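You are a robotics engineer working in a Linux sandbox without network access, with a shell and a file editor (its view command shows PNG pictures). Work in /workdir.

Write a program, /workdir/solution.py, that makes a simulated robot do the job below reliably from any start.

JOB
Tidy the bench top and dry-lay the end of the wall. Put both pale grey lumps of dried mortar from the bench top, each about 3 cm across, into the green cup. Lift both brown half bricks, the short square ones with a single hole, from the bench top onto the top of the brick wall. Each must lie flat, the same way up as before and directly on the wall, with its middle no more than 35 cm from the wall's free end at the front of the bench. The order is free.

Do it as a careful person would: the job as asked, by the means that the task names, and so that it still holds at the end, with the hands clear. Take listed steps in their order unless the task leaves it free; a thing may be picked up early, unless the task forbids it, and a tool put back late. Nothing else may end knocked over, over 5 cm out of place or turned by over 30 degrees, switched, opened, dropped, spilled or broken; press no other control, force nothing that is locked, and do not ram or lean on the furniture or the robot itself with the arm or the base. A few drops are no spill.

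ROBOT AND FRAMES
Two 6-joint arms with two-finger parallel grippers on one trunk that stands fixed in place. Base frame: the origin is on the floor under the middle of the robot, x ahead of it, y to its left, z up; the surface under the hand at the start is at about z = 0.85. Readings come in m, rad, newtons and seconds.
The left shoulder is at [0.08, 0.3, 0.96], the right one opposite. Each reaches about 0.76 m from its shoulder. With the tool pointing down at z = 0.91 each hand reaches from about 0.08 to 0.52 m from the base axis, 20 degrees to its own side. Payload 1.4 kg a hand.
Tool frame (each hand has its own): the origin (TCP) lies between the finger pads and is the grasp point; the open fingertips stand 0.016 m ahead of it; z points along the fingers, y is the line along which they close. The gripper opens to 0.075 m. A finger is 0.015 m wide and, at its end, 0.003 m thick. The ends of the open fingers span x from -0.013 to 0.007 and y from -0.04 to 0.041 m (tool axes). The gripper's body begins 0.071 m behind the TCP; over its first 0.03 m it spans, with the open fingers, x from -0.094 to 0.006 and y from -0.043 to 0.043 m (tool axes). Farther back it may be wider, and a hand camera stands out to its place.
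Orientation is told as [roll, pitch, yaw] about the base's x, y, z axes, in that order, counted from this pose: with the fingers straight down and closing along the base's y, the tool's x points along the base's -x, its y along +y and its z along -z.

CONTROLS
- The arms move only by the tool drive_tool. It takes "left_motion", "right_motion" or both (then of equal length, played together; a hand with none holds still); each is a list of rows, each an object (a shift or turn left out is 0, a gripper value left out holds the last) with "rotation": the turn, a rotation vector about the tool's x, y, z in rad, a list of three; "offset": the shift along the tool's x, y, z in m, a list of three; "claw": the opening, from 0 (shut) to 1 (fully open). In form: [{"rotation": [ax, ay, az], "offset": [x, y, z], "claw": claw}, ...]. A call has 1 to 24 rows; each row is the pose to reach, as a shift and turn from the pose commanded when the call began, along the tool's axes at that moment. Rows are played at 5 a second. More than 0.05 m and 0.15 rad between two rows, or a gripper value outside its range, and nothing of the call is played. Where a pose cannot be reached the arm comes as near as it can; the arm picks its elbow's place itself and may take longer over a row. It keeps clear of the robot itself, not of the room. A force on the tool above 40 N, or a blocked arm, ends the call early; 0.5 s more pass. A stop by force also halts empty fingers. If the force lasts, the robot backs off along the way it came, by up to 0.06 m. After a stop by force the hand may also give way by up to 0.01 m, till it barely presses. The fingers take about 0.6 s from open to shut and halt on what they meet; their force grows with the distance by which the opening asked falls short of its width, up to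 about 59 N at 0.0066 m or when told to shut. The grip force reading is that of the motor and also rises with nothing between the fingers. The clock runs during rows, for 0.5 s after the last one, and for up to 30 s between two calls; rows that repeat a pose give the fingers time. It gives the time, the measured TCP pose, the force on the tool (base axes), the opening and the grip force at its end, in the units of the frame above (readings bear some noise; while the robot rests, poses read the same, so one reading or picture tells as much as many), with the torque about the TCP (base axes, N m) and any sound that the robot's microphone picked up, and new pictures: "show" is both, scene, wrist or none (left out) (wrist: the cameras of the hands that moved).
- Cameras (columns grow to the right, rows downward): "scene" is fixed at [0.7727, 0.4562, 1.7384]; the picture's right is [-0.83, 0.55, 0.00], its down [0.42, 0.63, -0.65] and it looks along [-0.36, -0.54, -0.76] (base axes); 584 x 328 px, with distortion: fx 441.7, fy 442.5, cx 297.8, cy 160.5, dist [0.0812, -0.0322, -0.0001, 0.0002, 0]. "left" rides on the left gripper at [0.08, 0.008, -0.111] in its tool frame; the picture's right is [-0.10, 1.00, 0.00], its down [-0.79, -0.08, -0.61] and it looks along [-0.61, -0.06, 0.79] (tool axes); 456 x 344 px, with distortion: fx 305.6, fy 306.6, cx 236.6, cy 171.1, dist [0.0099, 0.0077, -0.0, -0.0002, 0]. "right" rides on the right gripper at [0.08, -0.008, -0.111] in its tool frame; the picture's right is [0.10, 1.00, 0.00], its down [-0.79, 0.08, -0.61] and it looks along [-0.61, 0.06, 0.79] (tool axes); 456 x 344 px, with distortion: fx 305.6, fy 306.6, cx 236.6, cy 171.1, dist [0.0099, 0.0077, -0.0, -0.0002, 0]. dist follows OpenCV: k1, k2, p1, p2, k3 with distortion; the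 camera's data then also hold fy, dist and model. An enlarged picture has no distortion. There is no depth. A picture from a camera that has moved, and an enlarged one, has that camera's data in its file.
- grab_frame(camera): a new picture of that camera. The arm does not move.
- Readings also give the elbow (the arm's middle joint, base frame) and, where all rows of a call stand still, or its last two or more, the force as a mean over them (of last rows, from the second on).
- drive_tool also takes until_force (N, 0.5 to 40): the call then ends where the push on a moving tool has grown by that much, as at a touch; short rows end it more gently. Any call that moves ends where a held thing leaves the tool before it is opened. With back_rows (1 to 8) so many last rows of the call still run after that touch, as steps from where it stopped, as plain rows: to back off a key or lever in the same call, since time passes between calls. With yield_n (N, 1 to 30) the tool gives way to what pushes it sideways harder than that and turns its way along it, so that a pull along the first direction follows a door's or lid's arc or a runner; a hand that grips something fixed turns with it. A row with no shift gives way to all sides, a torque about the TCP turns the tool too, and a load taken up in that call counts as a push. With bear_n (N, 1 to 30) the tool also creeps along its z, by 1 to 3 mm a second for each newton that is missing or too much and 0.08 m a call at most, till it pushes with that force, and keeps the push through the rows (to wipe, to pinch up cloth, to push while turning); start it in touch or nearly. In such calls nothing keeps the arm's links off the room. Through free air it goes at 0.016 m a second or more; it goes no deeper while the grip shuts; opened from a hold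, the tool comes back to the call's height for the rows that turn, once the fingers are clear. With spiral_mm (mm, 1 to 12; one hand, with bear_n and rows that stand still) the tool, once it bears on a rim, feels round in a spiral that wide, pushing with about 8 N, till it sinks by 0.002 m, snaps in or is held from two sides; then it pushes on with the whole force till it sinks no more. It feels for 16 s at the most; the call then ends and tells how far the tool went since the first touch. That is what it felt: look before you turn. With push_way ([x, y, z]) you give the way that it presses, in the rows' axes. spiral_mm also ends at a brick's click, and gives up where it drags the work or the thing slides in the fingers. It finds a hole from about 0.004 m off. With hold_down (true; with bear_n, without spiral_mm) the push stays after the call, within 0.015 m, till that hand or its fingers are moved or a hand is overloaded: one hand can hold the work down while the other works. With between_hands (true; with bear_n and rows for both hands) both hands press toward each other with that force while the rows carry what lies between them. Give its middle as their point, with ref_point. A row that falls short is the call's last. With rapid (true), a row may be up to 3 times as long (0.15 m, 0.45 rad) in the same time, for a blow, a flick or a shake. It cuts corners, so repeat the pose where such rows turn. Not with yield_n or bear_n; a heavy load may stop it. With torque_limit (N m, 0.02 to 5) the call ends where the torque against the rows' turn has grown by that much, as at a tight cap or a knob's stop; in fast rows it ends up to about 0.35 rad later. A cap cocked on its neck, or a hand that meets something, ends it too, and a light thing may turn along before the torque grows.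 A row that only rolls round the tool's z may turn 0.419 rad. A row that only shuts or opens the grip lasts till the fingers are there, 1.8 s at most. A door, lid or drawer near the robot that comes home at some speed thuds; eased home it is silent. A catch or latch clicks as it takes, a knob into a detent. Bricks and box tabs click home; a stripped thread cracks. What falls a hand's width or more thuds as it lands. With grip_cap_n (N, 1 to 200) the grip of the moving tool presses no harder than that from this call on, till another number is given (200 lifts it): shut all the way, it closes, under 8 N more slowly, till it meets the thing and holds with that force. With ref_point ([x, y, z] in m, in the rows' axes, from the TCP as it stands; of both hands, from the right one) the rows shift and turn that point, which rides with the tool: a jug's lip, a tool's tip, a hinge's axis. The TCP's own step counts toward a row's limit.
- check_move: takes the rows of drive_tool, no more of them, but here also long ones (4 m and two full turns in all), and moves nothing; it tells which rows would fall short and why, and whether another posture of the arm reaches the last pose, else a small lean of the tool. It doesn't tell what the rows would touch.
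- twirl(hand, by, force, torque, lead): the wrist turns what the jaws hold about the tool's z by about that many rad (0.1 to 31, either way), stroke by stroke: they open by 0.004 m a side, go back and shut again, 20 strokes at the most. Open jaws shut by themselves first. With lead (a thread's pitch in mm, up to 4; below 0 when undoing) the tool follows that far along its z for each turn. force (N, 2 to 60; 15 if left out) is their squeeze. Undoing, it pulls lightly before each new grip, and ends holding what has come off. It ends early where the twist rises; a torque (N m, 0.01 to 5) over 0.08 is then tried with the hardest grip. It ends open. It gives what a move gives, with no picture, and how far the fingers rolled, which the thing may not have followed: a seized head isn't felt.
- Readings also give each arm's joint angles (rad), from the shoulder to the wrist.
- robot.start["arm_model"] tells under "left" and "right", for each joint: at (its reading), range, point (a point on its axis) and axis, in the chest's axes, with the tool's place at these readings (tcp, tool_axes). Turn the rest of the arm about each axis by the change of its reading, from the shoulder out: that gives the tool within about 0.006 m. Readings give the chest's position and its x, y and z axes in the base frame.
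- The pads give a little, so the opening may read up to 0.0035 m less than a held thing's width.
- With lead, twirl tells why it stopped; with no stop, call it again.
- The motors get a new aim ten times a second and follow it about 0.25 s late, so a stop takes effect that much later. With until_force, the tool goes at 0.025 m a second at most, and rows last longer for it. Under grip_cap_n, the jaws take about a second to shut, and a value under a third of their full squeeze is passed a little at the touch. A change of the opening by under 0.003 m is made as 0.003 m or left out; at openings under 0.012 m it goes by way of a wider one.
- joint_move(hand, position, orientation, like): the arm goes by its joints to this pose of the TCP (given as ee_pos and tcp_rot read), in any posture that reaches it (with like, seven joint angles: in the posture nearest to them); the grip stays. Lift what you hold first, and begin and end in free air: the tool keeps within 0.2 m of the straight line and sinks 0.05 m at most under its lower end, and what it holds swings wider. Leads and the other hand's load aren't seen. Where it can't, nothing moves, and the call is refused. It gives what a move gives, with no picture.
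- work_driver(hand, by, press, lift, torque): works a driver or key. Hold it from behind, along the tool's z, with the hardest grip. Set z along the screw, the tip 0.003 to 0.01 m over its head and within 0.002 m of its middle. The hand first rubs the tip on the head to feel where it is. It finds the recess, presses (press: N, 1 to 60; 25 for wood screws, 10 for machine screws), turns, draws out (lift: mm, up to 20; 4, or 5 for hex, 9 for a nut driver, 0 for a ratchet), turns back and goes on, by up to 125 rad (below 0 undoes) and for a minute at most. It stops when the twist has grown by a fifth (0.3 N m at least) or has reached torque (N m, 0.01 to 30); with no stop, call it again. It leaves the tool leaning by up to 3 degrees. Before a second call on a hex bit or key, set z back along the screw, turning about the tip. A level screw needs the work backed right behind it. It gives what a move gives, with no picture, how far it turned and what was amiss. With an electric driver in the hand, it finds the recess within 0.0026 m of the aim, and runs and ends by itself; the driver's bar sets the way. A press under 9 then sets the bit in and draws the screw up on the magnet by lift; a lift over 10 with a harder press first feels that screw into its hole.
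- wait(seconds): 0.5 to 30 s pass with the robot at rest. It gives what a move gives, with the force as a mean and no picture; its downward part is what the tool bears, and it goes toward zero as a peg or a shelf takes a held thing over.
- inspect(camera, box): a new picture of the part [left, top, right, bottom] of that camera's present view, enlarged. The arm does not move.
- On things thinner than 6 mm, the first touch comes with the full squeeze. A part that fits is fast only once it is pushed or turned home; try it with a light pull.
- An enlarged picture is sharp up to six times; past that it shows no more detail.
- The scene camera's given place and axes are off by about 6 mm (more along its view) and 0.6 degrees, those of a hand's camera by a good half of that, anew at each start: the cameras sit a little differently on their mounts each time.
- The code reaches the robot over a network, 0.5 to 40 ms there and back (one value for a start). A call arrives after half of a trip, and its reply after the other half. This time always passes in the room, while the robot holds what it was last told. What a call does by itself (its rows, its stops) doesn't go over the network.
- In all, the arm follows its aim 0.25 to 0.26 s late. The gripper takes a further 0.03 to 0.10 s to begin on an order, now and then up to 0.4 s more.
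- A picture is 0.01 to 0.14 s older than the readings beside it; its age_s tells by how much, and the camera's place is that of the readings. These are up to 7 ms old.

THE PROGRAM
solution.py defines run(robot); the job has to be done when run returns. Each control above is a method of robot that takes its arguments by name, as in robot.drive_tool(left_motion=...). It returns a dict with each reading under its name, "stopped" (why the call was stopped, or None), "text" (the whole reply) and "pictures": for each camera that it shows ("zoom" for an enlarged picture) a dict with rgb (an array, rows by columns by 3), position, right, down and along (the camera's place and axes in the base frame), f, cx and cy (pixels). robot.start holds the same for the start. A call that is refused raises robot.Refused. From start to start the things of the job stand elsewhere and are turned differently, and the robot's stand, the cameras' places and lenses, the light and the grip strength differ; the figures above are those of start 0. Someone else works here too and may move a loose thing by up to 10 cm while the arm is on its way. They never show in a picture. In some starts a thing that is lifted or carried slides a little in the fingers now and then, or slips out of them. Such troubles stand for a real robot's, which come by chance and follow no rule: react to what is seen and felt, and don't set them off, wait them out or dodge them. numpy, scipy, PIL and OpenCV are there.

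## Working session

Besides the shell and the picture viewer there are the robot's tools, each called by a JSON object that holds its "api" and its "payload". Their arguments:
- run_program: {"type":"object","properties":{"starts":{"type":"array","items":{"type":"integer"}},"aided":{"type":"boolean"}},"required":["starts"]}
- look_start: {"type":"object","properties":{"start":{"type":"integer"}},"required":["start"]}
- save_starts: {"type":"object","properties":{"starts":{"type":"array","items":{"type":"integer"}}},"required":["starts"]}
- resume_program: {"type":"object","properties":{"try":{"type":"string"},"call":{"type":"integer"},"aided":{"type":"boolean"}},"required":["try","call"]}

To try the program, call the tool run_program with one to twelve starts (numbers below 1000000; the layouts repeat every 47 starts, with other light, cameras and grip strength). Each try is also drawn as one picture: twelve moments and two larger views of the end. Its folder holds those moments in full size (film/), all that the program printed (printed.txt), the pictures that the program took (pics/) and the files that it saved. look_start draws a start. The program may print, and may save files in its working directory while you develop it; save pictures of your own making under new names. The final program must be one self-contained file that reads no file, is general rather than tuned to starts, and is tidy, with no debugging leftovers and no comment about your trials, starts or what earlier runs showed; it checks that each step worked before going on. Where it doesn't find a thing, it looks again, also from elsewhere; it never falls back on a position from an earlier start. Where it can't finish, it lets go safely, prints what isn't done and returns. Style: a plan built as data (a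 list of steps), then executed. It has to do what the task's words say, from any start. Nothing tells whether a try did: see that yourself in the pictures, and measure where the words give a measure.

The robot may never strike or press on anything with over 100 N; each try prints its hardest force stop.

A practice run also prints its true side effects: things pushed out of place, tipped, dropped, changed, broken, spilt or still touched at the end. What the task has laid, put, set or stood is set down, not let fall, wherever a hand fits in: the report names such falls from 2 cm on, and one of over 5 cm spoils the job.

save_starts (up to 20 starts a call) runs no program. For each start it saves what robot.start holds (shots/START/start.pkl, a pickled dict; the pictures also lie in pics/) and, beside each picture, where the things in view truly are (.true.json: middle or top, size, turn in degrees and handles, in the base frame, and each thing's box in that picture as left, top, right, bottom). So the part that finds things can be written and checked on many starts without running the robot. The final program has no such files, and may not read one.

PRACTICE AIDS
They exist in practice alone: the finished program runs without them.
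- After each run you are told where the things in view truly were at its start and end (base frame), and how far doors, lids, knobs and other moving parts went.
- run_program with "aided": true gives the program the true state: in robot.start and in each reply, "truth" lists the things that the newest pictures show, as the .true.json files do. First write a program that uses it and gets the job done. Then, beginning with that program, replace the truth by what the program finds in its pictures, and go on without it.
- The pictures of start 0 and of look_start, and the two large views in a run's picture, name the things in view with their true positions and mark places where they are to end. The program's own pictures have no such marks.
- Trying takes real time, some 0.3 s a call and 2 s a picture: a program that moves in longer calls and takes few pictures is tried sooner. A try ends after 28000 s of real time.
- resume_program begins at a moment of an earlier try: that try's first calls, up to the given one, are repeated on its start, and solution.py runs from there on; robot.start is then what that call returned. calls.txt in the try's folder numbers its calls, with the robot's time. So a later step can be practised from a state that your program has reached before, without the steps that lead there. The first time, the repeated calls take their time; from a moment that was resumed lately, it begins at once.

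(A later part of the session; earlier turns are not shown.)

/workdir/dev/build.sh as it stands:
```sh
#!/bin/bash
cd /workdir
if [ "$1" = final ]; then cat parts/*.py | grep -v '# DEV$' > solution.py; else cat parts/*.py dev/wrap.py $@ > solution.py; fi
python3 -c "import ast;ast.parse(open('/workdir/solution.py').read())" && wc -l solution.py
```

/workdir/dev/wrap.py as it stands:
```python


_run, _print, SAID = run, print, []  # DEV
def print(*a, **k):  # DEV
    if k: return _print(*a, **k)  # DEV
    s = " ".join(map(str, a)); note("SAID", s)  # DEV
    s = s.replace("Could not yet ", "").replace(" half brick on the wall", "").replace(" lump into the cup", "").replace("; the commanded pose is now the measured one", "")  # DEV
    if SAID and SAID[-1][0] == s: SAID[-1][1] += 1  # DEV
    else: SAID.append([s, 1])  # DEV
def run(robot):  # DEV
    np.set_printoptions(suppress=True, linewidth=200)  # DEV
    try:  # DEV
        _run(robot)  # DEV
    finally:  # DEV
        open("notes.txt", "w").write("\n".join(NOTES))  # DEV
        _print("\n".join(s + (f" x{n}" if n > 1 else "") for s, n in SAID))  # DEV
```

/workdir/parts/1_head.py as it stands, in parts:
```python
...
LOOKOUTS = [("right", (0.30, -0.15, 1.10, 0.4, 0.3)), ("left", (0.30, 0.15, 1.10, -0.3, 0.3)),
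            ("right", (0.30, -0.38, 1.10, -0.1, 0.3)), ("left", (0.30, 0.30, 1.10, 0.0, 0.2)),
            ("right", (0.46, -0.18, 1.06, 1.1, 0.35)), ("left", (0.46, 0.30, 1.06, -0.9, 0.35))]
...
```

```bash
cd /workdir && ls runs | tail -15; cat runs/041_start166/printed.txt; grep -n "" runs/041_start166/notes.txt | cut -c1-220 | head -120
```

```text
038_start162
039_start158
040_start158
041_start153
041_start163
041_start164
041_start165
041_start166
041_start167
041_start189
041_start191
041_start194
041_start197
041_start199
041_start205
lay one: stopped in row 6 (right hand): the held thing left the tool
lay the other: no view shows any bricks that could be tried
put the other: the fingers do not come down beside the lump
lay the other: no view shows any bricks that could be tried x3
Not done: lay the other
1:===== gauge the wall's end
2:    left 20 goal [0.17 0.47 1.   1.   0.2 ] miss [-0. -0.  0. -5. -6.] w 0.075 F [1.7, -0.1, -0.3]  
3:    right 14 goal [ 0.24 -0.28  1.    0.1   0.2 ] miss [ 3. -0.  2.  1. 10.] w 0.075 F [1.4, -0.4, 2.8]  
4:wall fit [ 0.4351 -0.4141  0.8941  0.0163 -0.    ] -0.832 20
5:    right 12 goal [ 0.409  -0.3548  0.964   0.0163  0.3   ] miss [ 1. -0.  5.  2.  7.] w 0.075 F [0.9, -0.2, 1.6]  
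6:look []
7:mount [-0.002   0.004   0.0035] 0.4753
8:wall fit [ 0.4593 -0.3907  0.8886 -0.0263  0.031 ] -0.7776 42
9:    right 3 goal [ 0.4145 -0.3687  0.964   0.0163  0.3   ] miss [-2.  2. -0. -0. -3.] w 0.075 F [-4.5, 1.4, -1.6]  
10:look []
11:mount [-0.002   0.004   0.0035] 0.5699
12:wall fit [ 0.4602 -0.3907  0.8889 -0.0293  0.0419] -0.8143 46
13:    right 12 goal [ 0.24 -0.28  1.    0.1   0.2 ] miss [ 3. -2.  1. -1.  6.] w 0.075 F [2.3, -1.1, 2.1]  
14:===== lay one half brick on the wall
15:survey {'bricks': [[0.593, -0.043, 0.907], [0.646, -0.198, 0.907]], 'lumps': [[0.565, 0.106, 0.859], [0.474, -0.072, 0.859]], 'cups': [[0.537, 0.324, 0.935]], 'blocks': [[0.729, 0.11, 0.907], [0.732, 0.055, 0.907]]}
16:    right 3 goal [ 0.24 -0.28  1.    0.1   0.2 ] miss [3. 1. 1. 1. 4.] w 0.0529 F [2.1, -0.8, 1.8]  
17:    right 16 goal [ 0.5474 -0.2148  1.      0.173   0.45  ] miss [-0. -2.  0. -9.  2.] w 0.0529 F [-5.1, -1.6, -2.4]  
18:look []
19:mount [-0.002   0.004   0.0035] 1.1692
20:spotted [ 0.6515 -0.1978  0.9006] 0.6109 mapped [ 0.6459 -0.1976  0.907 ]
21:    right 11 goal [ 0.6229 -0.1812  0.9409  0.6109  0.65  ] miss [-0.  2.  8.  3.  7.] w 0.0529 F [0.3, 0.4, 2.9]  
22:    right 2 goal [ 0.6229 -0.1812  0.9409  0.6109  0.65  ] miss [-1.  1. -6. -2. -6.] w 0.0529 F [-6.1, -0.3, -1.0]  
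23:    right 2 goal [ 0.6229 -0.1812  0.9409  0.6109  0.65  ] miss [1. 0. 2. 5. 6.] w 0.0529 F [-4.0, -0.6, -0.9]  
24:look []
25:mount [-0.002   0.004   0.0035] 1.4723
26:spotted [ 0.6533 -0.1977  0.9016] 0.6283 mapped [ 0.6459 -0.1976  0.907 ]
27:    right 3 goal [ 0.6344 -0.1744  0.9423  0.6283  0.7   ] miss [-0. -1.  2. -1. -2.] w 0.0529 F [-7.1, -0.6, -1.4]  
28:look []
29:mount [-0.002   0.004   0.0035] 1.8168
30:spotted [ 0.6536 -0.1967  0.9016] 0.6109 mapped [ 0.6459 -0.1976  0.907 ]
31:    right 4 goal [ 0.6309 -0.176   0.9243  0.6109  0.7   ] miss [ -0.  -1. -11.  -2. -14.] w 0.0529 F [13.1, 2.1, 0.7]  
32:    right 2 goal [ 0.6309 -0.176   0.9243  0.6109  0.7   ] miss [-0. -1. -3. -6. -2.] w 0.0529 F [6.0, 0.9, 0.4]  
33:    right 2 goal [ 0.6309 -0.176   0.9243  0.6109  0.7   ] miss [-0. -1.  1.  0.  0.] w 0.0529 F [-3.3, 0.2, -2.8]  
34:    right 9 goal [ 0.6351 -0.1731  0.8973  0.6109  0.7   ] miss [ 0. -2. 14.  9. 17.] w 0.0529 F [-6.8, -1.0, -1.3]  
35:    right 2 goal [ 0.6351 -0.1731  0.8973  0.6109  0.7   ] miss [0. 0. 3. 7. 3.] w 0.0529 F [-5.2, -0.7, -0.9]  
36:    right 2 goal [ 0.6351 -0.1731  0.8973  0.6109  0.7   ] miss [ 1.  1.  1. -2.  5.] w 0.0529 F [-4.7, -1.0, 0.1]  
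37:    right 3 goal [ 0.6351 -0.1731  0.8973  0.6109  0.7   ] miss [ 1.  2.  1. -6.  5.] w 0.03 F [-4.3, -1.6, -0.3]  
38:    right 8 goal [ 0.6351 -0.1731  0.8973  0.6109  0.7   ] miss [ 1.  1.  4. -7. 10.] w 0.03 F [-6.2, -1.0, -7.3]  
39:    right 8 goal [ 0.6351 -0.1731  0.9342  0.6109  0.7   ] miss [ -5.   1.  -9. -23. -18.] w 0.03 F [-7.8, -1.3, -11.0]  
40:    right 2 goal [ 0.6351 -0.1731  0.9342  0.6109  0.7   ] miss [ -1.   2.   4. -12.   4.] w 0.03 F [-1.4, -0.6, -9.0]  
41:    right 6 goal [ 0.634  -0.2014  0.9767  0.5194  0.7   ] miss [ -3.   4.  -8. -16. -11.] w 0.03 F [1.3, 0.3, -8.9]  
42:    right 2 goal [ 0.634  -0.2014  0.9767  0.5194  0.7   ] miss [ -2.   1.   1. -15.  -5.] w 0.03 F [-5.5, -1.1, -11.4]  
43:    right 13 goal [ 0.628  -0.3573  0.9767  0.0163  0.7   ] miss [ 26.  76.  65. 317. 200.] w 0.0 F [0.0, 0.3, 0.4] stopped in row 6 (right hand): the held thing left the tool; the commanded pose is now the measured o
44:SAID Could not yet lay one half brick on the wall: stopped in row 6 (right hand): the held thing left the tool; the commanded pose is now the measured one
45:!!!!! stopped in row 6 (right hand): the held thing left the tool; the commanded pose is now the measured one
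46:    right 20 goal [ 0.24 -0.28  1.    0.1   0.2 ] miss [ 1. -0.  0. -2.  6.] w 0.0 F [0.9, -2.0, 0.5]  
47:===== lay one half brick on the wall
48:survey {'bricks': [[0.593, -0.043, 0.907]], 'lumps': [[0.565, 0.105, 0.859], [0.473, -0.072, 0.859]], 'cups': [[0.537, 0.324, 0.935]], 'blocks': [[0.729, 0.11, 0.907], [0.731, 0.055, 0.907]]}
49:    right 3 goal [ 0.24 -0.28  1.    0.1   0.2 ] miss [ 1. -0.  0. -1.  6.] w 0.0526 F [0.1, -0.6, -0.3]  
50:    right 17 goal [ 0.5118 -0.0819  1.      0.4498  0.45  ] miss [ 0. -4.  4. -8.  4.] w 0.0526 F [-6.1, -3.1, -3.5]  
51:look []
52:mount [-0.002   0.004   0.0035] 2.3732
53:spotted [ 0.6002 -0.0444  0.9016] 1.2566 mapped [ 0.5928 -0.0427  0.907 ]
54:    right 16 goal [ 0.5676 -0.0478  0.9428  1.2566  0.75  ] miss [-1. -1.  9. 10.  4.] w 0.0526 F [-0.9, -0.2, 1.1]  
55:    right 2 goal [ 0.5676 -0.0478  0.9428  1.2566  0.75  ] miss [-0. -0. -3. -6. -8.] w 0.0526 F [-3.7, -1.1, -0.8]  
56:look []
57:mount [-0.002   0.0036  0.0035] 2.7752
58:spotted [ 0.6019 -0.0438  0.9023] 1.2566 mapped [ 0.5928 -0.0427  0.907 ]
59:    right 3 goal [ 0.5729 -0.0357  0.9434  1.2566  0.75  ] miss [ 2. -1. -4. -4.  4.] w 0.0526 F [-12.6, -4.3, -3.3]  
60:    right 2 goal [ 0.5729 -0.0357  0.9434  1.2566  0.75  ] miss [ 0.  0. -3. -7.  2.] w 0.0526 F [-5.7, -3.2, -1.6]  
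61:look []
62:mount [-0.002   0.0036  0.0035] 3.1823
63:spotted [ 0.6002 -0.0418  0.9028] 1.2741 mapped [ 0.5928 -0.0427  0.907 ]
64:    right 4 goal [ 0.5695 -0.0395  0.9259  1.2741  0.75  ] miss [ -1.   0. -15. -28. -22.] w 0.0526 F [7.0, 1.8, 0.1]  
65:    right 2 goal [ 0.5695 -0.0395  0.9259  1.2741  0.75  ] miss [-1.  2. -2. -0. -5.] w 0.0526 F [10.9, 3.1, -0.4]  
66:    right 2 goal [ 0.5695 -0.0395  0.9259  1.2741  0.75  ] miss [-0. -1. -0. -0. -5.] w 0.0526 F [-1.3, -0.6, -1.9]  
67:    right 9 goal [ 0.5711 -0.0342  0.8989  1.2741  0.75  ] miss [ 1. -2. 11. 19. 11.] w 0.0526 F [3.9, 0.6, 1.0]  
68:    right 2 goal [ 0.5711 -0.0342  0.8989  1.2741  0.75  ] miss [ 2. -1.  8. 12. 14.] w 0.0526 F [-6.2, -2.6, 0.7]  
69:    right 2 goal [ 0.5711 -0.0342  0.8989  1.2741  0.75  ] miss [1. 1. 0. 4. 2.] w 0.0526 F [3.8, 0.9, 0.3]  
70:    right 3 goal [ 0.5711 -0.0342  0.8989  1.2741  0.75  ] miss [ 1.  1.  1. -5.  2.] w 0.0302 F [5.8, 1.1, 3.9]  
71:    right 8 goal [ 0.5711 -0.0342  0.8989  1.2741  0.75  ] miss [  2.   1.   3. -10.  13.] w 0.03 F [-3.6, -0.2, -7.3]  
72:    right 7 goal [ 0.5711 -0.0342  0.9289  1.2741  0.75  ] miss [ -6.  -2.  -5. -37. -12.] w 0.03 F [-5.3, -2.5, -11.1]  
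73:    right 2 goal [ 0.5711 -0.0342  0.9289  1.2741  0.75  ] miss [-1.  0.  6. -3.  8.] w 0.03 F [-8.2, -3.4, -10.6]  
74:    right 2 goal [ 0.5711 -0.0342  0.9289  1.2741  0.75  ] miss [-1.  1.  2. -5.  4.] w 0.03 F [-11.9, -5.2, -10.4]  
75:    right 16 goal [ 0.5975 -0.1833  0.9771  0.6936  0.75  ] miss [ -5.   5. -12. -33. -15.] w 0.03 F [-4.2, -0.3, -11.7]  
76:    right 2 goal [ 0.5975 -0.1833  0.9771  0.6936  0.75  ] miss [ -2.  -0.  -6. -15. -15.] w 0.03 F [-1.5, -0.1, -11.7]  
77:    right 2 goal [ 0.5975 -0.1833  0.9771  0.6936  0.75  ] miss [-2. -1.  0. -8. -6.] w 0.03 F [0.0, 0.6, -9.6]  
78:    right 16 goal [ 0.6283 -0.3573  0.9771  0.0163  0.75  ] miss [ -4.   5.   2. -14.  -1.] w 0.03 F [-7.1, 1.0, -9.8]  
79:    right 2 goal [ 0.6283 -0.3573  0.9771  0.0163  0.75  ] miss [ -1.   1.   0. -10.  -1.] w 0.03 F [-8.3, 1.3, -8.9]  
80:    right 10 goal [ 0.6283 -0.3573  0.9369  0.0163  0.75  ] miss [ 4.  1. 14. -7. 16.] w 0.03 F [5.2, -0.2, -2.0]  
81:    right 8 goal [ 0.6283 -0.3573  0.9369  0.0163  0.75  ] miss [ 3.  0. 10. -7. 15.] w 0.03 F [1.5, 0.6, 3.8]  
82:rest 0.0042 took 0.0006 lean 0.75
83:    right 8 goal [ 0.6318 -0.3571  0.9471  0.009   0.765 ] miss [0. 1. 0. 0. 1.] w 0.03 F [3.3, 0.0, 0.0]  
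84:    right 3 goal [ 0.6318 -0.3571  0.9471  0.009   0.765 ] miss [0. 2. 0. 0. 1.] w 0.0529 F [-0.8, 0.6, 0.1]  
85:    right 9 goal [ 0.6318 -0.3571  0.9921  0.009   0.765 ] miss [0. 1. 1. 0. 7.] w 0.0529 F [-6.0, 0.3, -1.8]  
86:    right 6 goal [ 0.5951 -0.3516  1.     -0.1519  0.6   ] miss [-0. -2.  3.  4.  8.] w 0.0529 F [-11.9, 1.1, -5.4]  
87:look []
88:mount [-0.002   0.004   0.0035] 3.5217
89:confirm [0.1756 0.0014] -0.0052 0.0175
90:    right 18 goal [ 0.24 -0.28  1.    0.1   0.2 ] miss [ 3. -1.  0.  1.  9.] w 0.0529 F [2.3, -0.5, 2.2]  
91:===== lay the other half brick on the wall
92:survey {'bricks': [], 'lumps': [[0.565, 0.105, 0.859], [0.474, -0.072, 0.859]], 'cups': [[0.537, 0.324, 0.935]], 'blocks': [[0.729, 0.11, 0.907], [0.731, 0.055, 0.907]]}
93:    right 3 goal [ 0.24 -0.28  1.    0.1   0.2 ] miss [ 2.  0.  0. -2.  6.] w 0.075 F [1.6, -1.8, 0.9]  
94:    right 10 goal [ 0.3  -0.15  1.1   0.4   0.3 ] miss [-1. -1. -2. -1.  6.] w 0.075 F [-1.7, -2.2, -3.7]  
95:look []
96:mount [-0.002   0.004   0.0035] 4.1512
97:    right 10 goal [ 0.24 -0.28  1.    0.1   0.2 ] miss [0. 0. 1. 2. 1.] w 0.075 F [-2.1, 1.6, -0.6]  
98:survey {'bricks': [], 'lumps': [[0.565, 0.105, 0.859], [0.474, -0.072, 0.859]], 'cups': [[0.537, 0.324, 0.935]], 'blocks': [[0.729, 0.11, 0.907], [0.731, 0.055, 0.907]]}
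99:    left 3 goal [0.17 0.47 1.   1.   0.2 ] miss [-1. -0. -0. -5. -6.] w 0.075 F [-0.3, -0.5, -0.8]  
100:    left 19 goal [ 0.3   0.15  1.1  -0.3   0.3 ] miss [-1. -1. -0. 10.  0.] w 0.075 F [-3.0, 1.9, -2.6]  
101:look []
102:mount [0.002  0.0012 0.0012] 0.6371
103:    left 19 goal [0.17 0.47 1.   1.   0.2 ] miss [-1. -2. -0. -5. -1.] w 0.075 F [0.5, -0.8, 0.2]  
104:survey {'bricks': [], 'lumps': [[0.565, 0.105, 0.859], [0.474, -0.072, 0.859]], 'cups': [[0.537, 0.324, 0.935]], 'blocks': [[0.729, 0.11, 0.907], [0.731, 0.055, 0.907]]}
105:    right 3 goal [ 0.24 -0.28  1.    0.1   0.2 ] miss [-0. -0.  1.  0. -1.] w 0.075 F [0.2, -0.1, 0.9]  
106:    right 10 goal [ 0.3  -0.38  1.1  -0.1   0.3 ] miss [-1.  0. -1. -1.  4.] w 0.075 F [-2.1, 2.4, -2.4]  
107:look []
108:mount [-0.002   0.004   0.0035] 4.6709
109:    right 10 goal [ 0.24 -0.28  1.    0.1   0.2 ] miss [ 0. -0. -0.  3. -8.] w 0.075 F [2.4, -2.2, 2.5]  
110:survey {'bricks': [], 'lumps': [[0.565, 0.105, 0.859], [0.474, -0.072, 0.859]], 'cups': [[0.537, 0.324, 0.935]], 'blocks': [[0.729, 0.11, 0.907], [0.731, 0.055, 0.907]]}
111:    left 3 goal [0.17 0.47 1.   1.   0.2 ] miss [-1. -1. -1.  0. -5.] w 0.075 F [-1.0, -1.4, -1.0]  
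112:    left 17 goal [0.3 0.3 1.1 0.  0.2] miss [ 1. -0. -2.  1. 93.] w 0.075 F [-3.3, 1.0, -3.3]  
113:look []
114:mount [0.0017 0.0012 0.001 ] 1.2635
115:    left 17 goal [0.17 0.47 1.   1.   0.2 ] miss [ 10.  -2. -10.  14.  50.] w 0.075 F [1.0, -0.3, 1.2]  
116:survey {'bricks': [], 'lumps': [[0.565, 0.105, 0.859], [0.474, -0.072, 0.859]], 'cups': [[0.537, 0.324, 0.935]], 'blocks': [[0.729, 0.11, 0.907], [0.731, 0.055, 0.907]]}
117:    right 3 goal [ 0.24 -0.28  1.    0.1   0.2 ] miss [-0.  1. -1.  3. -8.] w 0.075 F [2.3, -0.9, 0.9]  
118:    right 17 goal [ 0.46 -0.18  1.06  1.1   0.35] miss [-17.  -8.   0.  -6.  -3.] w 0.075 F [-5.2, -0.9, -3.4]  
119:look []
120:mount [-0.002   0.004   0.0035] 5.0979
```

```bash
cd /workdir && ls runs/041_start166 runs/041_start166/film
```

```text
runs/041_start166:
calls.txt
film
film.png
notes.txt
pics
printed.txt
solution.py

runs/041_start166/film:
00_0s.png
01_26s.png
02_59s.png
03_81s.png
04_103s.png
05_131s.png
06_187s.png
07_234s.png
08_295s.png
09_368s.png
10_508s.png
11_570s.png
```

View /workdir/runs/041_start166/film.png

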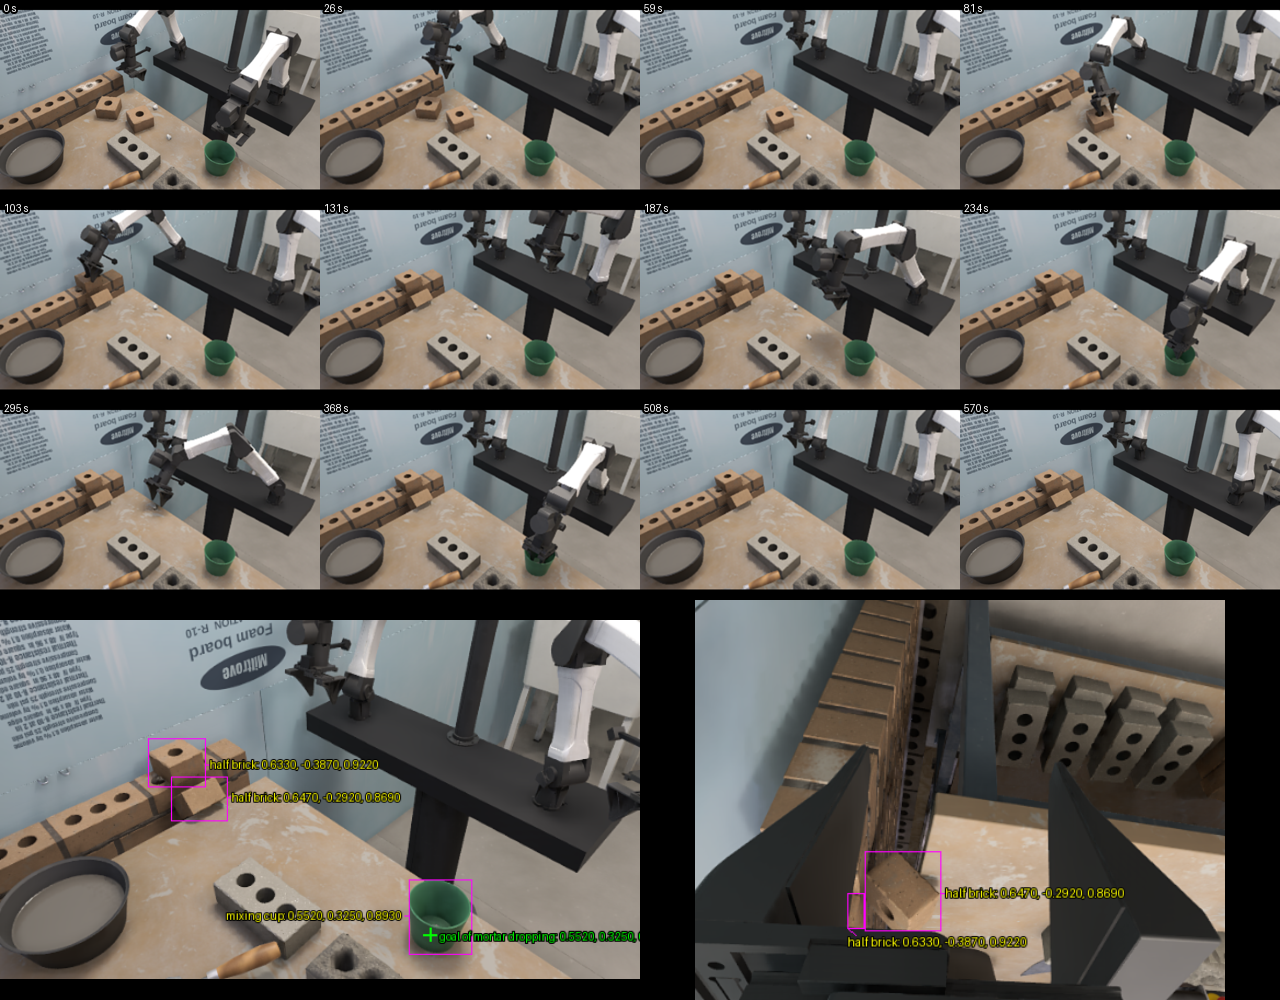

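```bash
cd /workdir && sed -i 's/("left", (0.30, 0.30, 1.10, 0.0, 0.2))/("left", (0.30, 0.30, 1.10, 0.0, 0.3))/' parts/1_head.py && dev/build.sh
```

```text
1470 solution.py
```

{"api": "run_program", "payload": {"starts": [168,169,170,188,190,192,193,195,196,198,200,201]}}

```text
start 168: the program ran to its end; ended at 265 s after 192 calls; force stops 0; side effects: none; picture: runs/042_start168/film.png
truly, at the start (base frame, m): mortar dropping middle [0.389, -0.1, 0.86], turned 13.0 degrees; mixing cup middle [0.393, 0.137, 0.893], turned 69.0 degrees; mortar dropping middle [0.491, 0.069, 0.858], turned 158.0 degrees; half brick middle [0.517, -0.214, 0.878], turned -133.0 degrees; brick wall top top [0.5, -0.391, 0.894], turned -90.0 degrees; half brick middle [0.506, -0.049, 0.878], turned 5.0 degrees; mortared block middle [0.665, 0.29, 0.887], turned -88.0 degrees; face brick middle [0.665, 0.545, 0.878], turned -94.0 degrees; concrete block middle [0.665, 0.035, 0.878], turned -87.0 degrees
truly, at the end (base frame, m): mortar dropping middle [0.391, 0.136, 0.864], turned -6.0 degrees; mixing cup middle [0.394, 0.136, 0.893], turned 68.0 degrees; mortar dropping middle [0.411, 0.126, 0.868], turned 146.0 degrees; half brick middle [0.483, -0.392, 0.922], turned -176.0 degrees; brick wall top top [0.5, -0.391, 0.894], turned -90.0 degrees; half brick middle [0.366, -0.391, 0.922], turned 4.0 degrees
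The job is done.

start 169: the program ran to its end; ended at 321 s after 227 calls; force stops 0; side effects: none; picture: runs/042_start169/film.png
truly, at the start (base frame, m): mortar dropping middle [0.416, -0.064, 0.86], turned -120.0 degrees; mixing cup middle [0.554, 0.268, 0.893], turned -176.0 degrees; mortar dropping middle [0.507, 0.171, 0.858], turned -178.0 degrees; half brick middle [0.497, -0.187, 0.878], turned -166.0 degrees; brick wall top top [0.55, -0.391, 0.894], turned -90.0 degrees; half brick middle [0.511, -0.059, 0.878], turned 81.0 degrees; mortared block middle [0.715, 0.304, 0.887], turned -88.0 degrees; concrete block middle [0.715, 0.049, 0.878], turned -87.0 degrees; face brick middle [0.715, 0.559, 0.878], turned -94.0 degrees
truly, at the end (base frame, m): mortar dropping middle [0.561, 0.268, 0.864], turned -34.0 degrees; mixing cup middle [0.553, 0.268, 0.893], turned -175.0 degrees; mortar dropping middle [0.557, 0.265, 0.878], turned 156.0 degrees; half brick middle [0.537, -0.39, 0.922], turned -177.0 degrees; half brick middle [0.42, -0.392, 0.922], turned 3.0 degrees
put the other: the fingers closed to 17 mm, which is no proper hold
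The job is done.

start 170: the program ran to its end; ended at 272 s after 197 calls; force stops 0; side effects: none; picture: runs/042_start170/film.png
truly, at the start (base frame, m): mortar dropping middle [0.464, 0.141, 0.86], turned -177.0 degrees; mixing cup middle [0.397, 0.244, 0.893], turned -21.0 degrees; mortar dropping middle [0.519, 0.07, 0.858], turned 167.0 degrees; half brick middle [0.528, -0.155, 0.878], turned -171.0 degrees; brick wall top top [0.5, -0.391, 0.894], turned -90.0 degrees; half brick middle [0.396, -0.073, 0.878], turned -15.0 degrees; mortared block middle [0.631, 0.335, 0.887], turned -88.0 degrees; concrete block middle [0.631, 0.08, 0.878], turned -87.0 degrees; face brick middle [0.631, 0.59, 0.878], turned -94.0 degrees; jointing iron middle [0.741, 0.657, 0.864], turned 88.0 degrees; brick trowel middle [0.842, 0.116, 0.883], turned -22.0 degrees
truly, at the end (base frame, m): mortar dropping middle [0.426, 0.252, 0.866], turned 61.0 degrees; mixing cup middle [0.397, 0.244, 0.893], turned -21.0 degrees; mortar dropping middle [0.389, 0.247, 0.862], turned 165.0 degrees; half brick middle [0.485, -0.393, 0.922], turned 180.0 degrees; brick wall top top [0.5, -0.391, 0.894], turned -90.0 degrees; half brick middle [0.367, -0.393, 0.922], turned -91.0 degrees
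The job is done.

start 188: the program ran to its end; ended at 291 s after 210 calls; force stops 0; side effects: none; picture: runs/042_start188/film.png
truly, at the start (base frame, m): mortar dropping middle [0.504, -0.114, 0.86], turned -133.0 degrees; mixing cup middle [0.512, 0.122, 0.893], turned -149.0 degrees; mortar dropping middle [0.452, 0.011, 0.858], turned -155.0 degrees; half brick middle [0.557, -0.311, 0.878], turned -81.0 degrees; brick wall top top [0.5, -0.491, 0.894], turned -90.0 degrees; half brick middle [0.596, -0.13, 0.878], turned -90.0 degrees; mortared block middle [0.711, 0.235, 0.887], turned -88.0 degrees; face brick middle [0.711, 0.49, 0.878], turned -94.0 degrees; concrete block middle [0.711, -0.02, 0.878], turned -87.0 degrees
truly, at the end (base frame, m): mortar dropping middle [0.494, 0.131, 0.864], turned -124.0 degrees; mixing cup middle [0.51, 0.123, 0.893], turned -151.0 degrees; mortar dropping middle [0.513, 0.12, 0.862], turned -152.0 degrees; half brick middle [0.486, -0.485, 0.922], turned -92.0 degrees; half brick middle [0.366, -0.491, 0.922], turned -92.0 degrees
The job is done.

start 190: the program ran to its end; ended at 292 s after 207 calls; force stops 0; side effects: none; picture: runs/042_start190/film.png
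truly, at the start (base frame, m): mortar dropping middle [0.524, 0.039, 0.86], turned -80.0 degrees; mixing cup middle [0.482, 0.157, 0.893], turned -88.0 degrees; mortar dropping middle [0.582, 0.0, 0.858], turned 176.0 degrees; half brick middle [0.596, -0.319, 0.878], turned -52.0 degrees; brick wall top top [0.55, -0.491, 0.894], turned -90.0 degrees; half brick middle [0.575, -0.126, 0.878], turned 4.0 degrees; mortared block middle [0.77, 0.235, 0.887], turned -88.0 degrees; face brick middle [0.77, 0.49, 0.878], turned -94.0 degrees
truly, at the end (base frame, m): mortar dropping middle [0.475, 0.158, 0.864], turned -62.0 degrees; mixing cup middle [0.482, 0.157, 0.893], turned -89.0 degrees; mortar dropping middle [0.499, 0.142, 0.865], turned -146.0 degrees; half brick middle [0.411, -0.494, 0.922], turned -88.0 degrees; brick wall top top [0.55, -0.491, 0.894], turned -90.0 degrees; half brick middle [0.531, -0.493, 0.922], turned 2.0 degrees
lay one: the hand's camera does not show the half brick
The job is done.

start 192: the program ran to its end; ended at 315 s after 232 calls; force stops 0; side effects: none; picture: runs/042_start192/film.png
truly, at the start (base frame, m): mortar dropping middle [0.409, 0.042, 0.86], turned 170.0 degrees; mixing cup middle [0.434, 0.283, 0.893], turned 98.0 degrees; mortar dropping middle [0.517, 0.149, 0.858], turned 36.0 degrees; half brick middle [0.591, -0.261, 0.878], turned 177.0 degrees; brick wall top top [0.55, -0.441, 0.894], turned -90.0 degrees; half brick middle [0.417, -0.124, 0.878], turned -32.0 degrees; mortared block middle [0.61, 0.285, 0.887], turned -88.0 degrees; face brick middle [0.61, 0.54, 0.878], turned -94.0 degrees; concrete block middle [0.61, 0.03, 0.878], turned -87.0 degrees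; jointing iron middle [0.72, 0.607, 0.864], turned 88.0 degrees; brick trowel middle [0.821, 0.066, 0.883], turned -22.0 degrees
truly, at the end (base frame, m): mortar dropping middle [0.485, 0.277, 0.864], turned 176.0 degrees; mixing cup middle [0.486, 0.28, 0.893], turned 99.0 degrees; mortar dropping middle [0.487, 0.299, 0.865], turned -19.0 degrees; half brick middle [0.425, -0.441, 0.922], turned -178.0 degrees; half brick middle [0.542, -0.438, 0.922], turned -89.0 degrees
lay one: stopped in row 5 (right hand): the held thing left the tool
The job is done.

start 193: the program ran to its end; ended at 359 s after 248 calls; force stops 0; side effects: none; picture: runs/042_start193/film.png
truly, at the start (base frame, m): mortar dropping middle [0.521, 0.206, 0.86], turned 92.0 degrees; mixing cup middle [0.569, 0.318, 0.893], turned 160.0 degrees; mortar dropping middle [0.529, 0.012, 0.858], turned 124.0 degrees; half brick middle [0.525, -0.189, 0.878], turned -31.0 degrees; brick wall top top [0.55, -0.391, 0.894], turned -90.0 degrees; half brick middle [0.654, -0.03, 0.878], turned -90.0 degrees; mortared block middle [0.769, 0.335, 0.887], turned -88.0 degrees; concrete block middle [0.769, 0.08, 0.878], turned -87.0 degrees
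truly, at the end (base frame, m): mortar dropping middle [0.596, 0.327, 0.871], turned 42.0 degrees; mixing cup middle [0.571, 0.319, 0.893], turned 157.0 degrees; mortar dropping middle [0.582, 0.318, 0.862], turned 168.0 degrees; half brick middle [0.536, -0.384, 0.922], turned -92.0 degrees; half brick middle [0.414, -0.384, 0.922], turned -92.0 degrees
truly, parts that move: emergency stop slides from 0 (shut) to 8 (open) mm: 0 at the start, 0 to 0 on the way, 0 at the end; agitator switch turns from -40 (shut) to 40 (open) degrees: -40 at the start, -40 to -40 on the way, -40 at the end
The job is done.

start 195: the program ran to its end; ended at 291 s after 213 calls; force stops 0; side effects: none; picture: runs/042_start195/film.png
truly, at the start (base frame, m): mortar dropping middle [0.537, 0.117, 0.86], turned 122.0 degrees; mixing cup middle [0.533, 0.293, 0.893], turned -12.0 degrees; mortar dropping middle [0.651, 0.146, 0.858], turned -70.0 degrees; half brick middle [0.611, -0.158, 0.878], turned 13.0 degrees; brick wall top top [0.65, -0.391, 0.894], turned -90.0 degrees; half brick middle [0.538, 0.015, 0.878], turned 34.0 degrees; mortared block middle [0.734, 0.335, 0.887], turned -88.0 degrees; concrete block middle [0.734, 0.08, 0.878], turned -87.0 degrees; face brick middle [0.734, 0.59, 0.878], turned -94.0 degrees
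truly, at the end (base frame, m): mortar dropping middle [0.532, 0.292, 0.864], turned 164.0 degrees; mixing cup middle [0.533, 0.293, 0.893], turned -12.0 degrees; mortar dropping middle [0.506, 0.307, 0.864], turned -178.0 degrees; half brick middle [0.638, -0.388, 0.922], turned -1.0 degrees; half brick middle [0.516, -0.389, 0.922], turned -1.0 degrees
The job is done.

start 196: the program ran to its end; ended at 417 s after 293 calls; force stops 0; side effects: none; picture: runs/042_start196/film.png
truly, at the start (base frame, m): mortar dropping middle [0.54, -0.04, 0.86], turned -80.0 degrees; mixing cup middle [0.588, 0.268, 0.893], turned 70.0 degrees; mortar dropping middle [0.636, 0.073, 0.858], turned -178.0 degrees; half brick middle [0.556, -0.212, 0.878], turned 116.0 degrees; brick wall top top [0.65, -0.391, 0.894], turned -90.0 degrees; half brick middle [0.708, -0.101, 0.878], turned 149.0 degrees; mortared block middle [0.743, 0.335, 0.887], turned -88.0 degrees; concrete block middle [0.743, 0.08, 0.878], turned -87.0 degrees
truly, at the end (base frame, m): mortar dropping middle [0.597, 0.268, 0.864], turned -33.0 degrees; mixing cup middle [0.588, 0.268, 0.893], turned 70.0 degrees; mortar dropping middle [0.619, 0.265, 0.868], turned -172.0 degrees; half brick middle [0.646, -0.388, 0.922], turned 90.0 degrees; half brick middle [0.524, -0.39, 0.922], turned 90.0 degrees
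lay the other: the hand's camera does not show the half brick
The job is done.

start 198: the program ran to its end; ended at 299 s after 210 calls; force stops 0; side effects: none; picture: runs/042_start198/film.png
truly, at the start (base frame, m): mortar dropping middle [0.412, -0.026, 0.86], turned 149.0 degrees; mixing cup middle [0.424, 0.192, 0.893], turned 2.0 degrees; mortar dropping middle [0.46, -0.032, 0.858], turned -91.0 degrees; half brick middle [0.433, -0.297, 0.878], turned 5.0 degrees; brick wall top top [0.5, -0.491, 0.894], turned -90.0 degrees; half brick middle [0.44, -0.14, 0.878], turned 4.0 degrees; mortared block middle [0.665, 0.197, 0.887], turned -88.0 degrees; face brick middle [0.665, 0.452, 0.878], turned -94.0 degrees; concrete block middle [0.665, -0.058, 0.878], turned -87.0 degrees
truly, at the end (base frame, m): mortar dropping middle [0.427, 0.186, 0.864], turned 162.0 degrees; mixing cup middle [0.424, 0.191, 0.893], turned 3.0 degrees; mortar dropping middle [0.443, 0.214, 0.861], turned 2.0 degrees; half brick middle [0.487, -0.49, 0.922], turned -1.0 degrees; half brick middle [0.367, -0.489, 0.922], turned -2.0 degrees
The job is done.

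start 200: the program ran to its end; ended at 265 s after 190 calls; force stops 0; side effects: none; picture: runs/042_start200/film.png
truly, at the start (base frame, m): mortar dropping middle [0.434, -0.104, 0.86], turned -129.0 degrees; mixing cup middle [0.414, 0.105, 0.893], turned -177.0 degrees; mortar dropping middle [0.553, 0.006, 0.858], turned 2.0 degrees; half brick middle [0.525, -0.239, 0.878], turned 107.0 degrees; brick wall top top [0.55, -0.441, 0.894], turned -90.0 degrees; half brick middle [0.575, -0.091, 0.878], turned 106.0 degrees; mortared block middle [0.715, 0.246, 0.887], turned -88.0 degrees; face brick middle [0.715, 0.501, 0.878], turned -94.0 degrees; concrete block middle [0.715, -0.009, 0.878], turned -87.0 degrees
truly, at the end (base frame, m): mortar dropping middle [0.426, 0.121, 0.864], turned -137.0 degrees; mixing cup middle [0.414, 0.105, 0.893], turned -177.0 degrees; mortar dropping middle [0.403, 0.109, 0.862], turned -35.0 degrees; half brick middle [0.537, -0.449, 0.922], turned 93.0 degrees; brick wall top top [0.55, -0.441, 0.894], turned -90.0 degrees; half brick middle [0.418, -0.448, 0.922], turned 93.0 degrees
The job is done.

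start 201: the program ran to its end; ended at 331 s after 233 calls; force stops 0; side effects: none; picture: runs/042_start201/film.png
truly, at the start (base frame, m): mortar dropping middle [0.515, -0.053, 0.86], turned 156.0 degrees; mixing cup middle [0.563, 0.242, 0.893], turned 36.0 degrees; mortar dropping middle [0.59, 0.078, 0.858], turned 47.0 degrees; half brick middle [0.598, -0.189, 0.878], turned -158.0 degrees; brick wall top top [0.65, -0.391, 0.894], turned -90.0 degrees; half brick middle [0.6, -0.03, 0.878], turned -90.0 degrees; mortared block middle [0.715, 0.335, 0.887], turned -88.0 degrees; concrete block middle [0.715, 0.08, 0.878], turned -87.0 degrees; face brick middle [0.715, 0.59, 0.878], turned -94.0 degrees
truly, at the end (base frame, m): mortar dropping middle [0.574, 0.242, 0.864], turned 171.0 degrees; mixing cup middle [0.563, 0.242, 0.893], turned 37.0 degrees; mortar dropping middle [0.553, 0.249, 0.868], turned -24.0 degrees; half brick middle [0.609, -0.383, 0.922], turned -177.0 degrees; brick wall top top [0.65, -0.391, 0.894], turned -90.0 degrees; half brick middle [0.487, -0.384, 0.922], turned -87.0 degrees
The job is done.
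```

```bash
cd /workdir; grep -n "survey\|=====\|!!!!!\|spotted" runs/042_start192/notes.txt | cut -c1-200
```

```text
1:===== gauge the wall's end
14:===== lay one half brick on the wall
15:survey {'bricks': [[0.597, -0.264, 0.907], [0.422, -0.129, 0.907]], 'lumps': [[0.518, 0.144, 0.859], [0.412, 0.036, 0.859]], 'cups': [[0.486, 0.274, 0.935]], 'blocks': [[0.618, -0.003, 0.907], [0.6
20:spotted [ 0.5987 -0.2603  0.9162] 1.4835 mapped [ 0.597  -0.2636  0.907 ]
24:spotted [ 0.5969 -0.2566  0.9126] 1.4486 mapped [ 0.597  -0.2636  0.907 ]
29:spotted [ 0.5973 -0.2563  0.9119] 1.501 mapped [ 0.597  -0.2636  0.907 ]
43:!!!!! stopped in row 5 (right hand): the held thing left the tool; the commanded pose is now the measured one
45:===== lay one half brick on the wall
46:survey {'bricks': [[0.6, -0.26, 0.907], [0.422, -0.129, 0.907]], 'lumps': [[0.519, 0.143, 0.859], [0.413, 0.036, 0.859]], 'cups': [[0.486, 0.274, 0.935]], 'blocks': [[0.617, -0.003, 0.907], [0.613,
51:spotted [ 0.4206 -0.1125  0.91  ] 0.9948 mapped [ 0.4224 -0.129   0.907 ]
55:spotted [ 0.4172 -0.1136  0.9115] 0.9948 mapped [ 0.4224 -0.129   0.907 ]
60:spotted [ 0.4166 -0.1136  0.9114] 0.9948 mapped [ 0.4224 -0.129   0.907 ]
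83:===== lay the other half brick on the wall
84:survey {'bricks': [[0.6, -0.26, 0.907]], 'lumps': [[0.519, 0.143, 0.859], [0.412, 0.036, 0.859]], 'cups': [[0.486, 0.274, 0.935]], 'blocks': [[0.617, -0.003, 0.907], [0.613, 0.051, 0.907], [0.604, 
89:spotted [ 0.6021 -0.2569  0.9152] 1.4835 mapped [ 0.6    -0.2602  0.907 ]
94:spotted [ 0.5987 -0.2533  0.9123] 1.4486 mapped [ 0.6    -0.2602  0.907 ]
100:spotted [ 0.6001 -0.2541  0.9119] 1.4661 mapped [ 0.6    -0.2602  0.907 ]
130:===== put one lump into the cup
131:survey {'bricks': [], 'lumps': [[0.518, 0.144, 0.859], [0.412, 0.036, 0.859]], 'cups': [[0.486, 0.274, 0.935]], 'blocks': [[0.617, -0.003, 0.907], [0.613, 0.051, 0.907], [0.604, 0.255, 0.925], [0.
138:spotted [0.4059 0.035  0.859 ] -0.2031 mapped [0.4124 0.0357 0.859 ]
142:spotted [0.4085 0.0404 0.859 ] -0.1084 mapped [0.4124 0.0357 0.859 ]
146:spotted [0.4097 0.0428 0.859 ] -0.1789 mapped [0.4124 0.0357 0.859 ]
183:spotted [0.4841 0.2796 0.9376] 0.0 mapped [0.4863 0.2739 0.935 ]
189:spotted [0.4845 0.28   0.9366] 0.0 mapped [0.4863 0.2739 0.935 ]
195:spotted [0.4844 0.2816 0.9372] 0.0 mapped [0.4863 0.2739 0.935 ]
213:===== put the other lump into the cup
214:survey {'bricks': [], 'lumps': [[0.518, 0.143, 0.859]], 'cups': [[0.486, 0.274, 0.935]], 'blocks': [[0.617, -0.003, 0.907], [0.613, 0.051, 0.907], [0.605, 0.255, 0.925], [0.601, 0.311, 0.907]]}
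221:spotted [0.514  0.1415 0.859 ] 0.3611 mapped [0.5183 0.1435 0.859 ]
226:spotted [0.5136 0.1474 0.859 ] 0.6229 mapped [0.5183 0.1435 0.859 ]
231:spotted [0.5137 0.1503 0.859 ] 0.5973 mapped [0.5183 0.1435 0.859 ]
257:spotted [0.4846 0.2796 0.9372] 0.0 mapped [0.4863 0.274  0.935 ]
262:spotted [0.4843 0.2799 0.937 ] 0.0 mapped [0.4863 0.274  0.935 ]
267:spotted [0.4843 0.281  0.9367] 0.0 mapped [0.4863 0.274  0.935 ]
```

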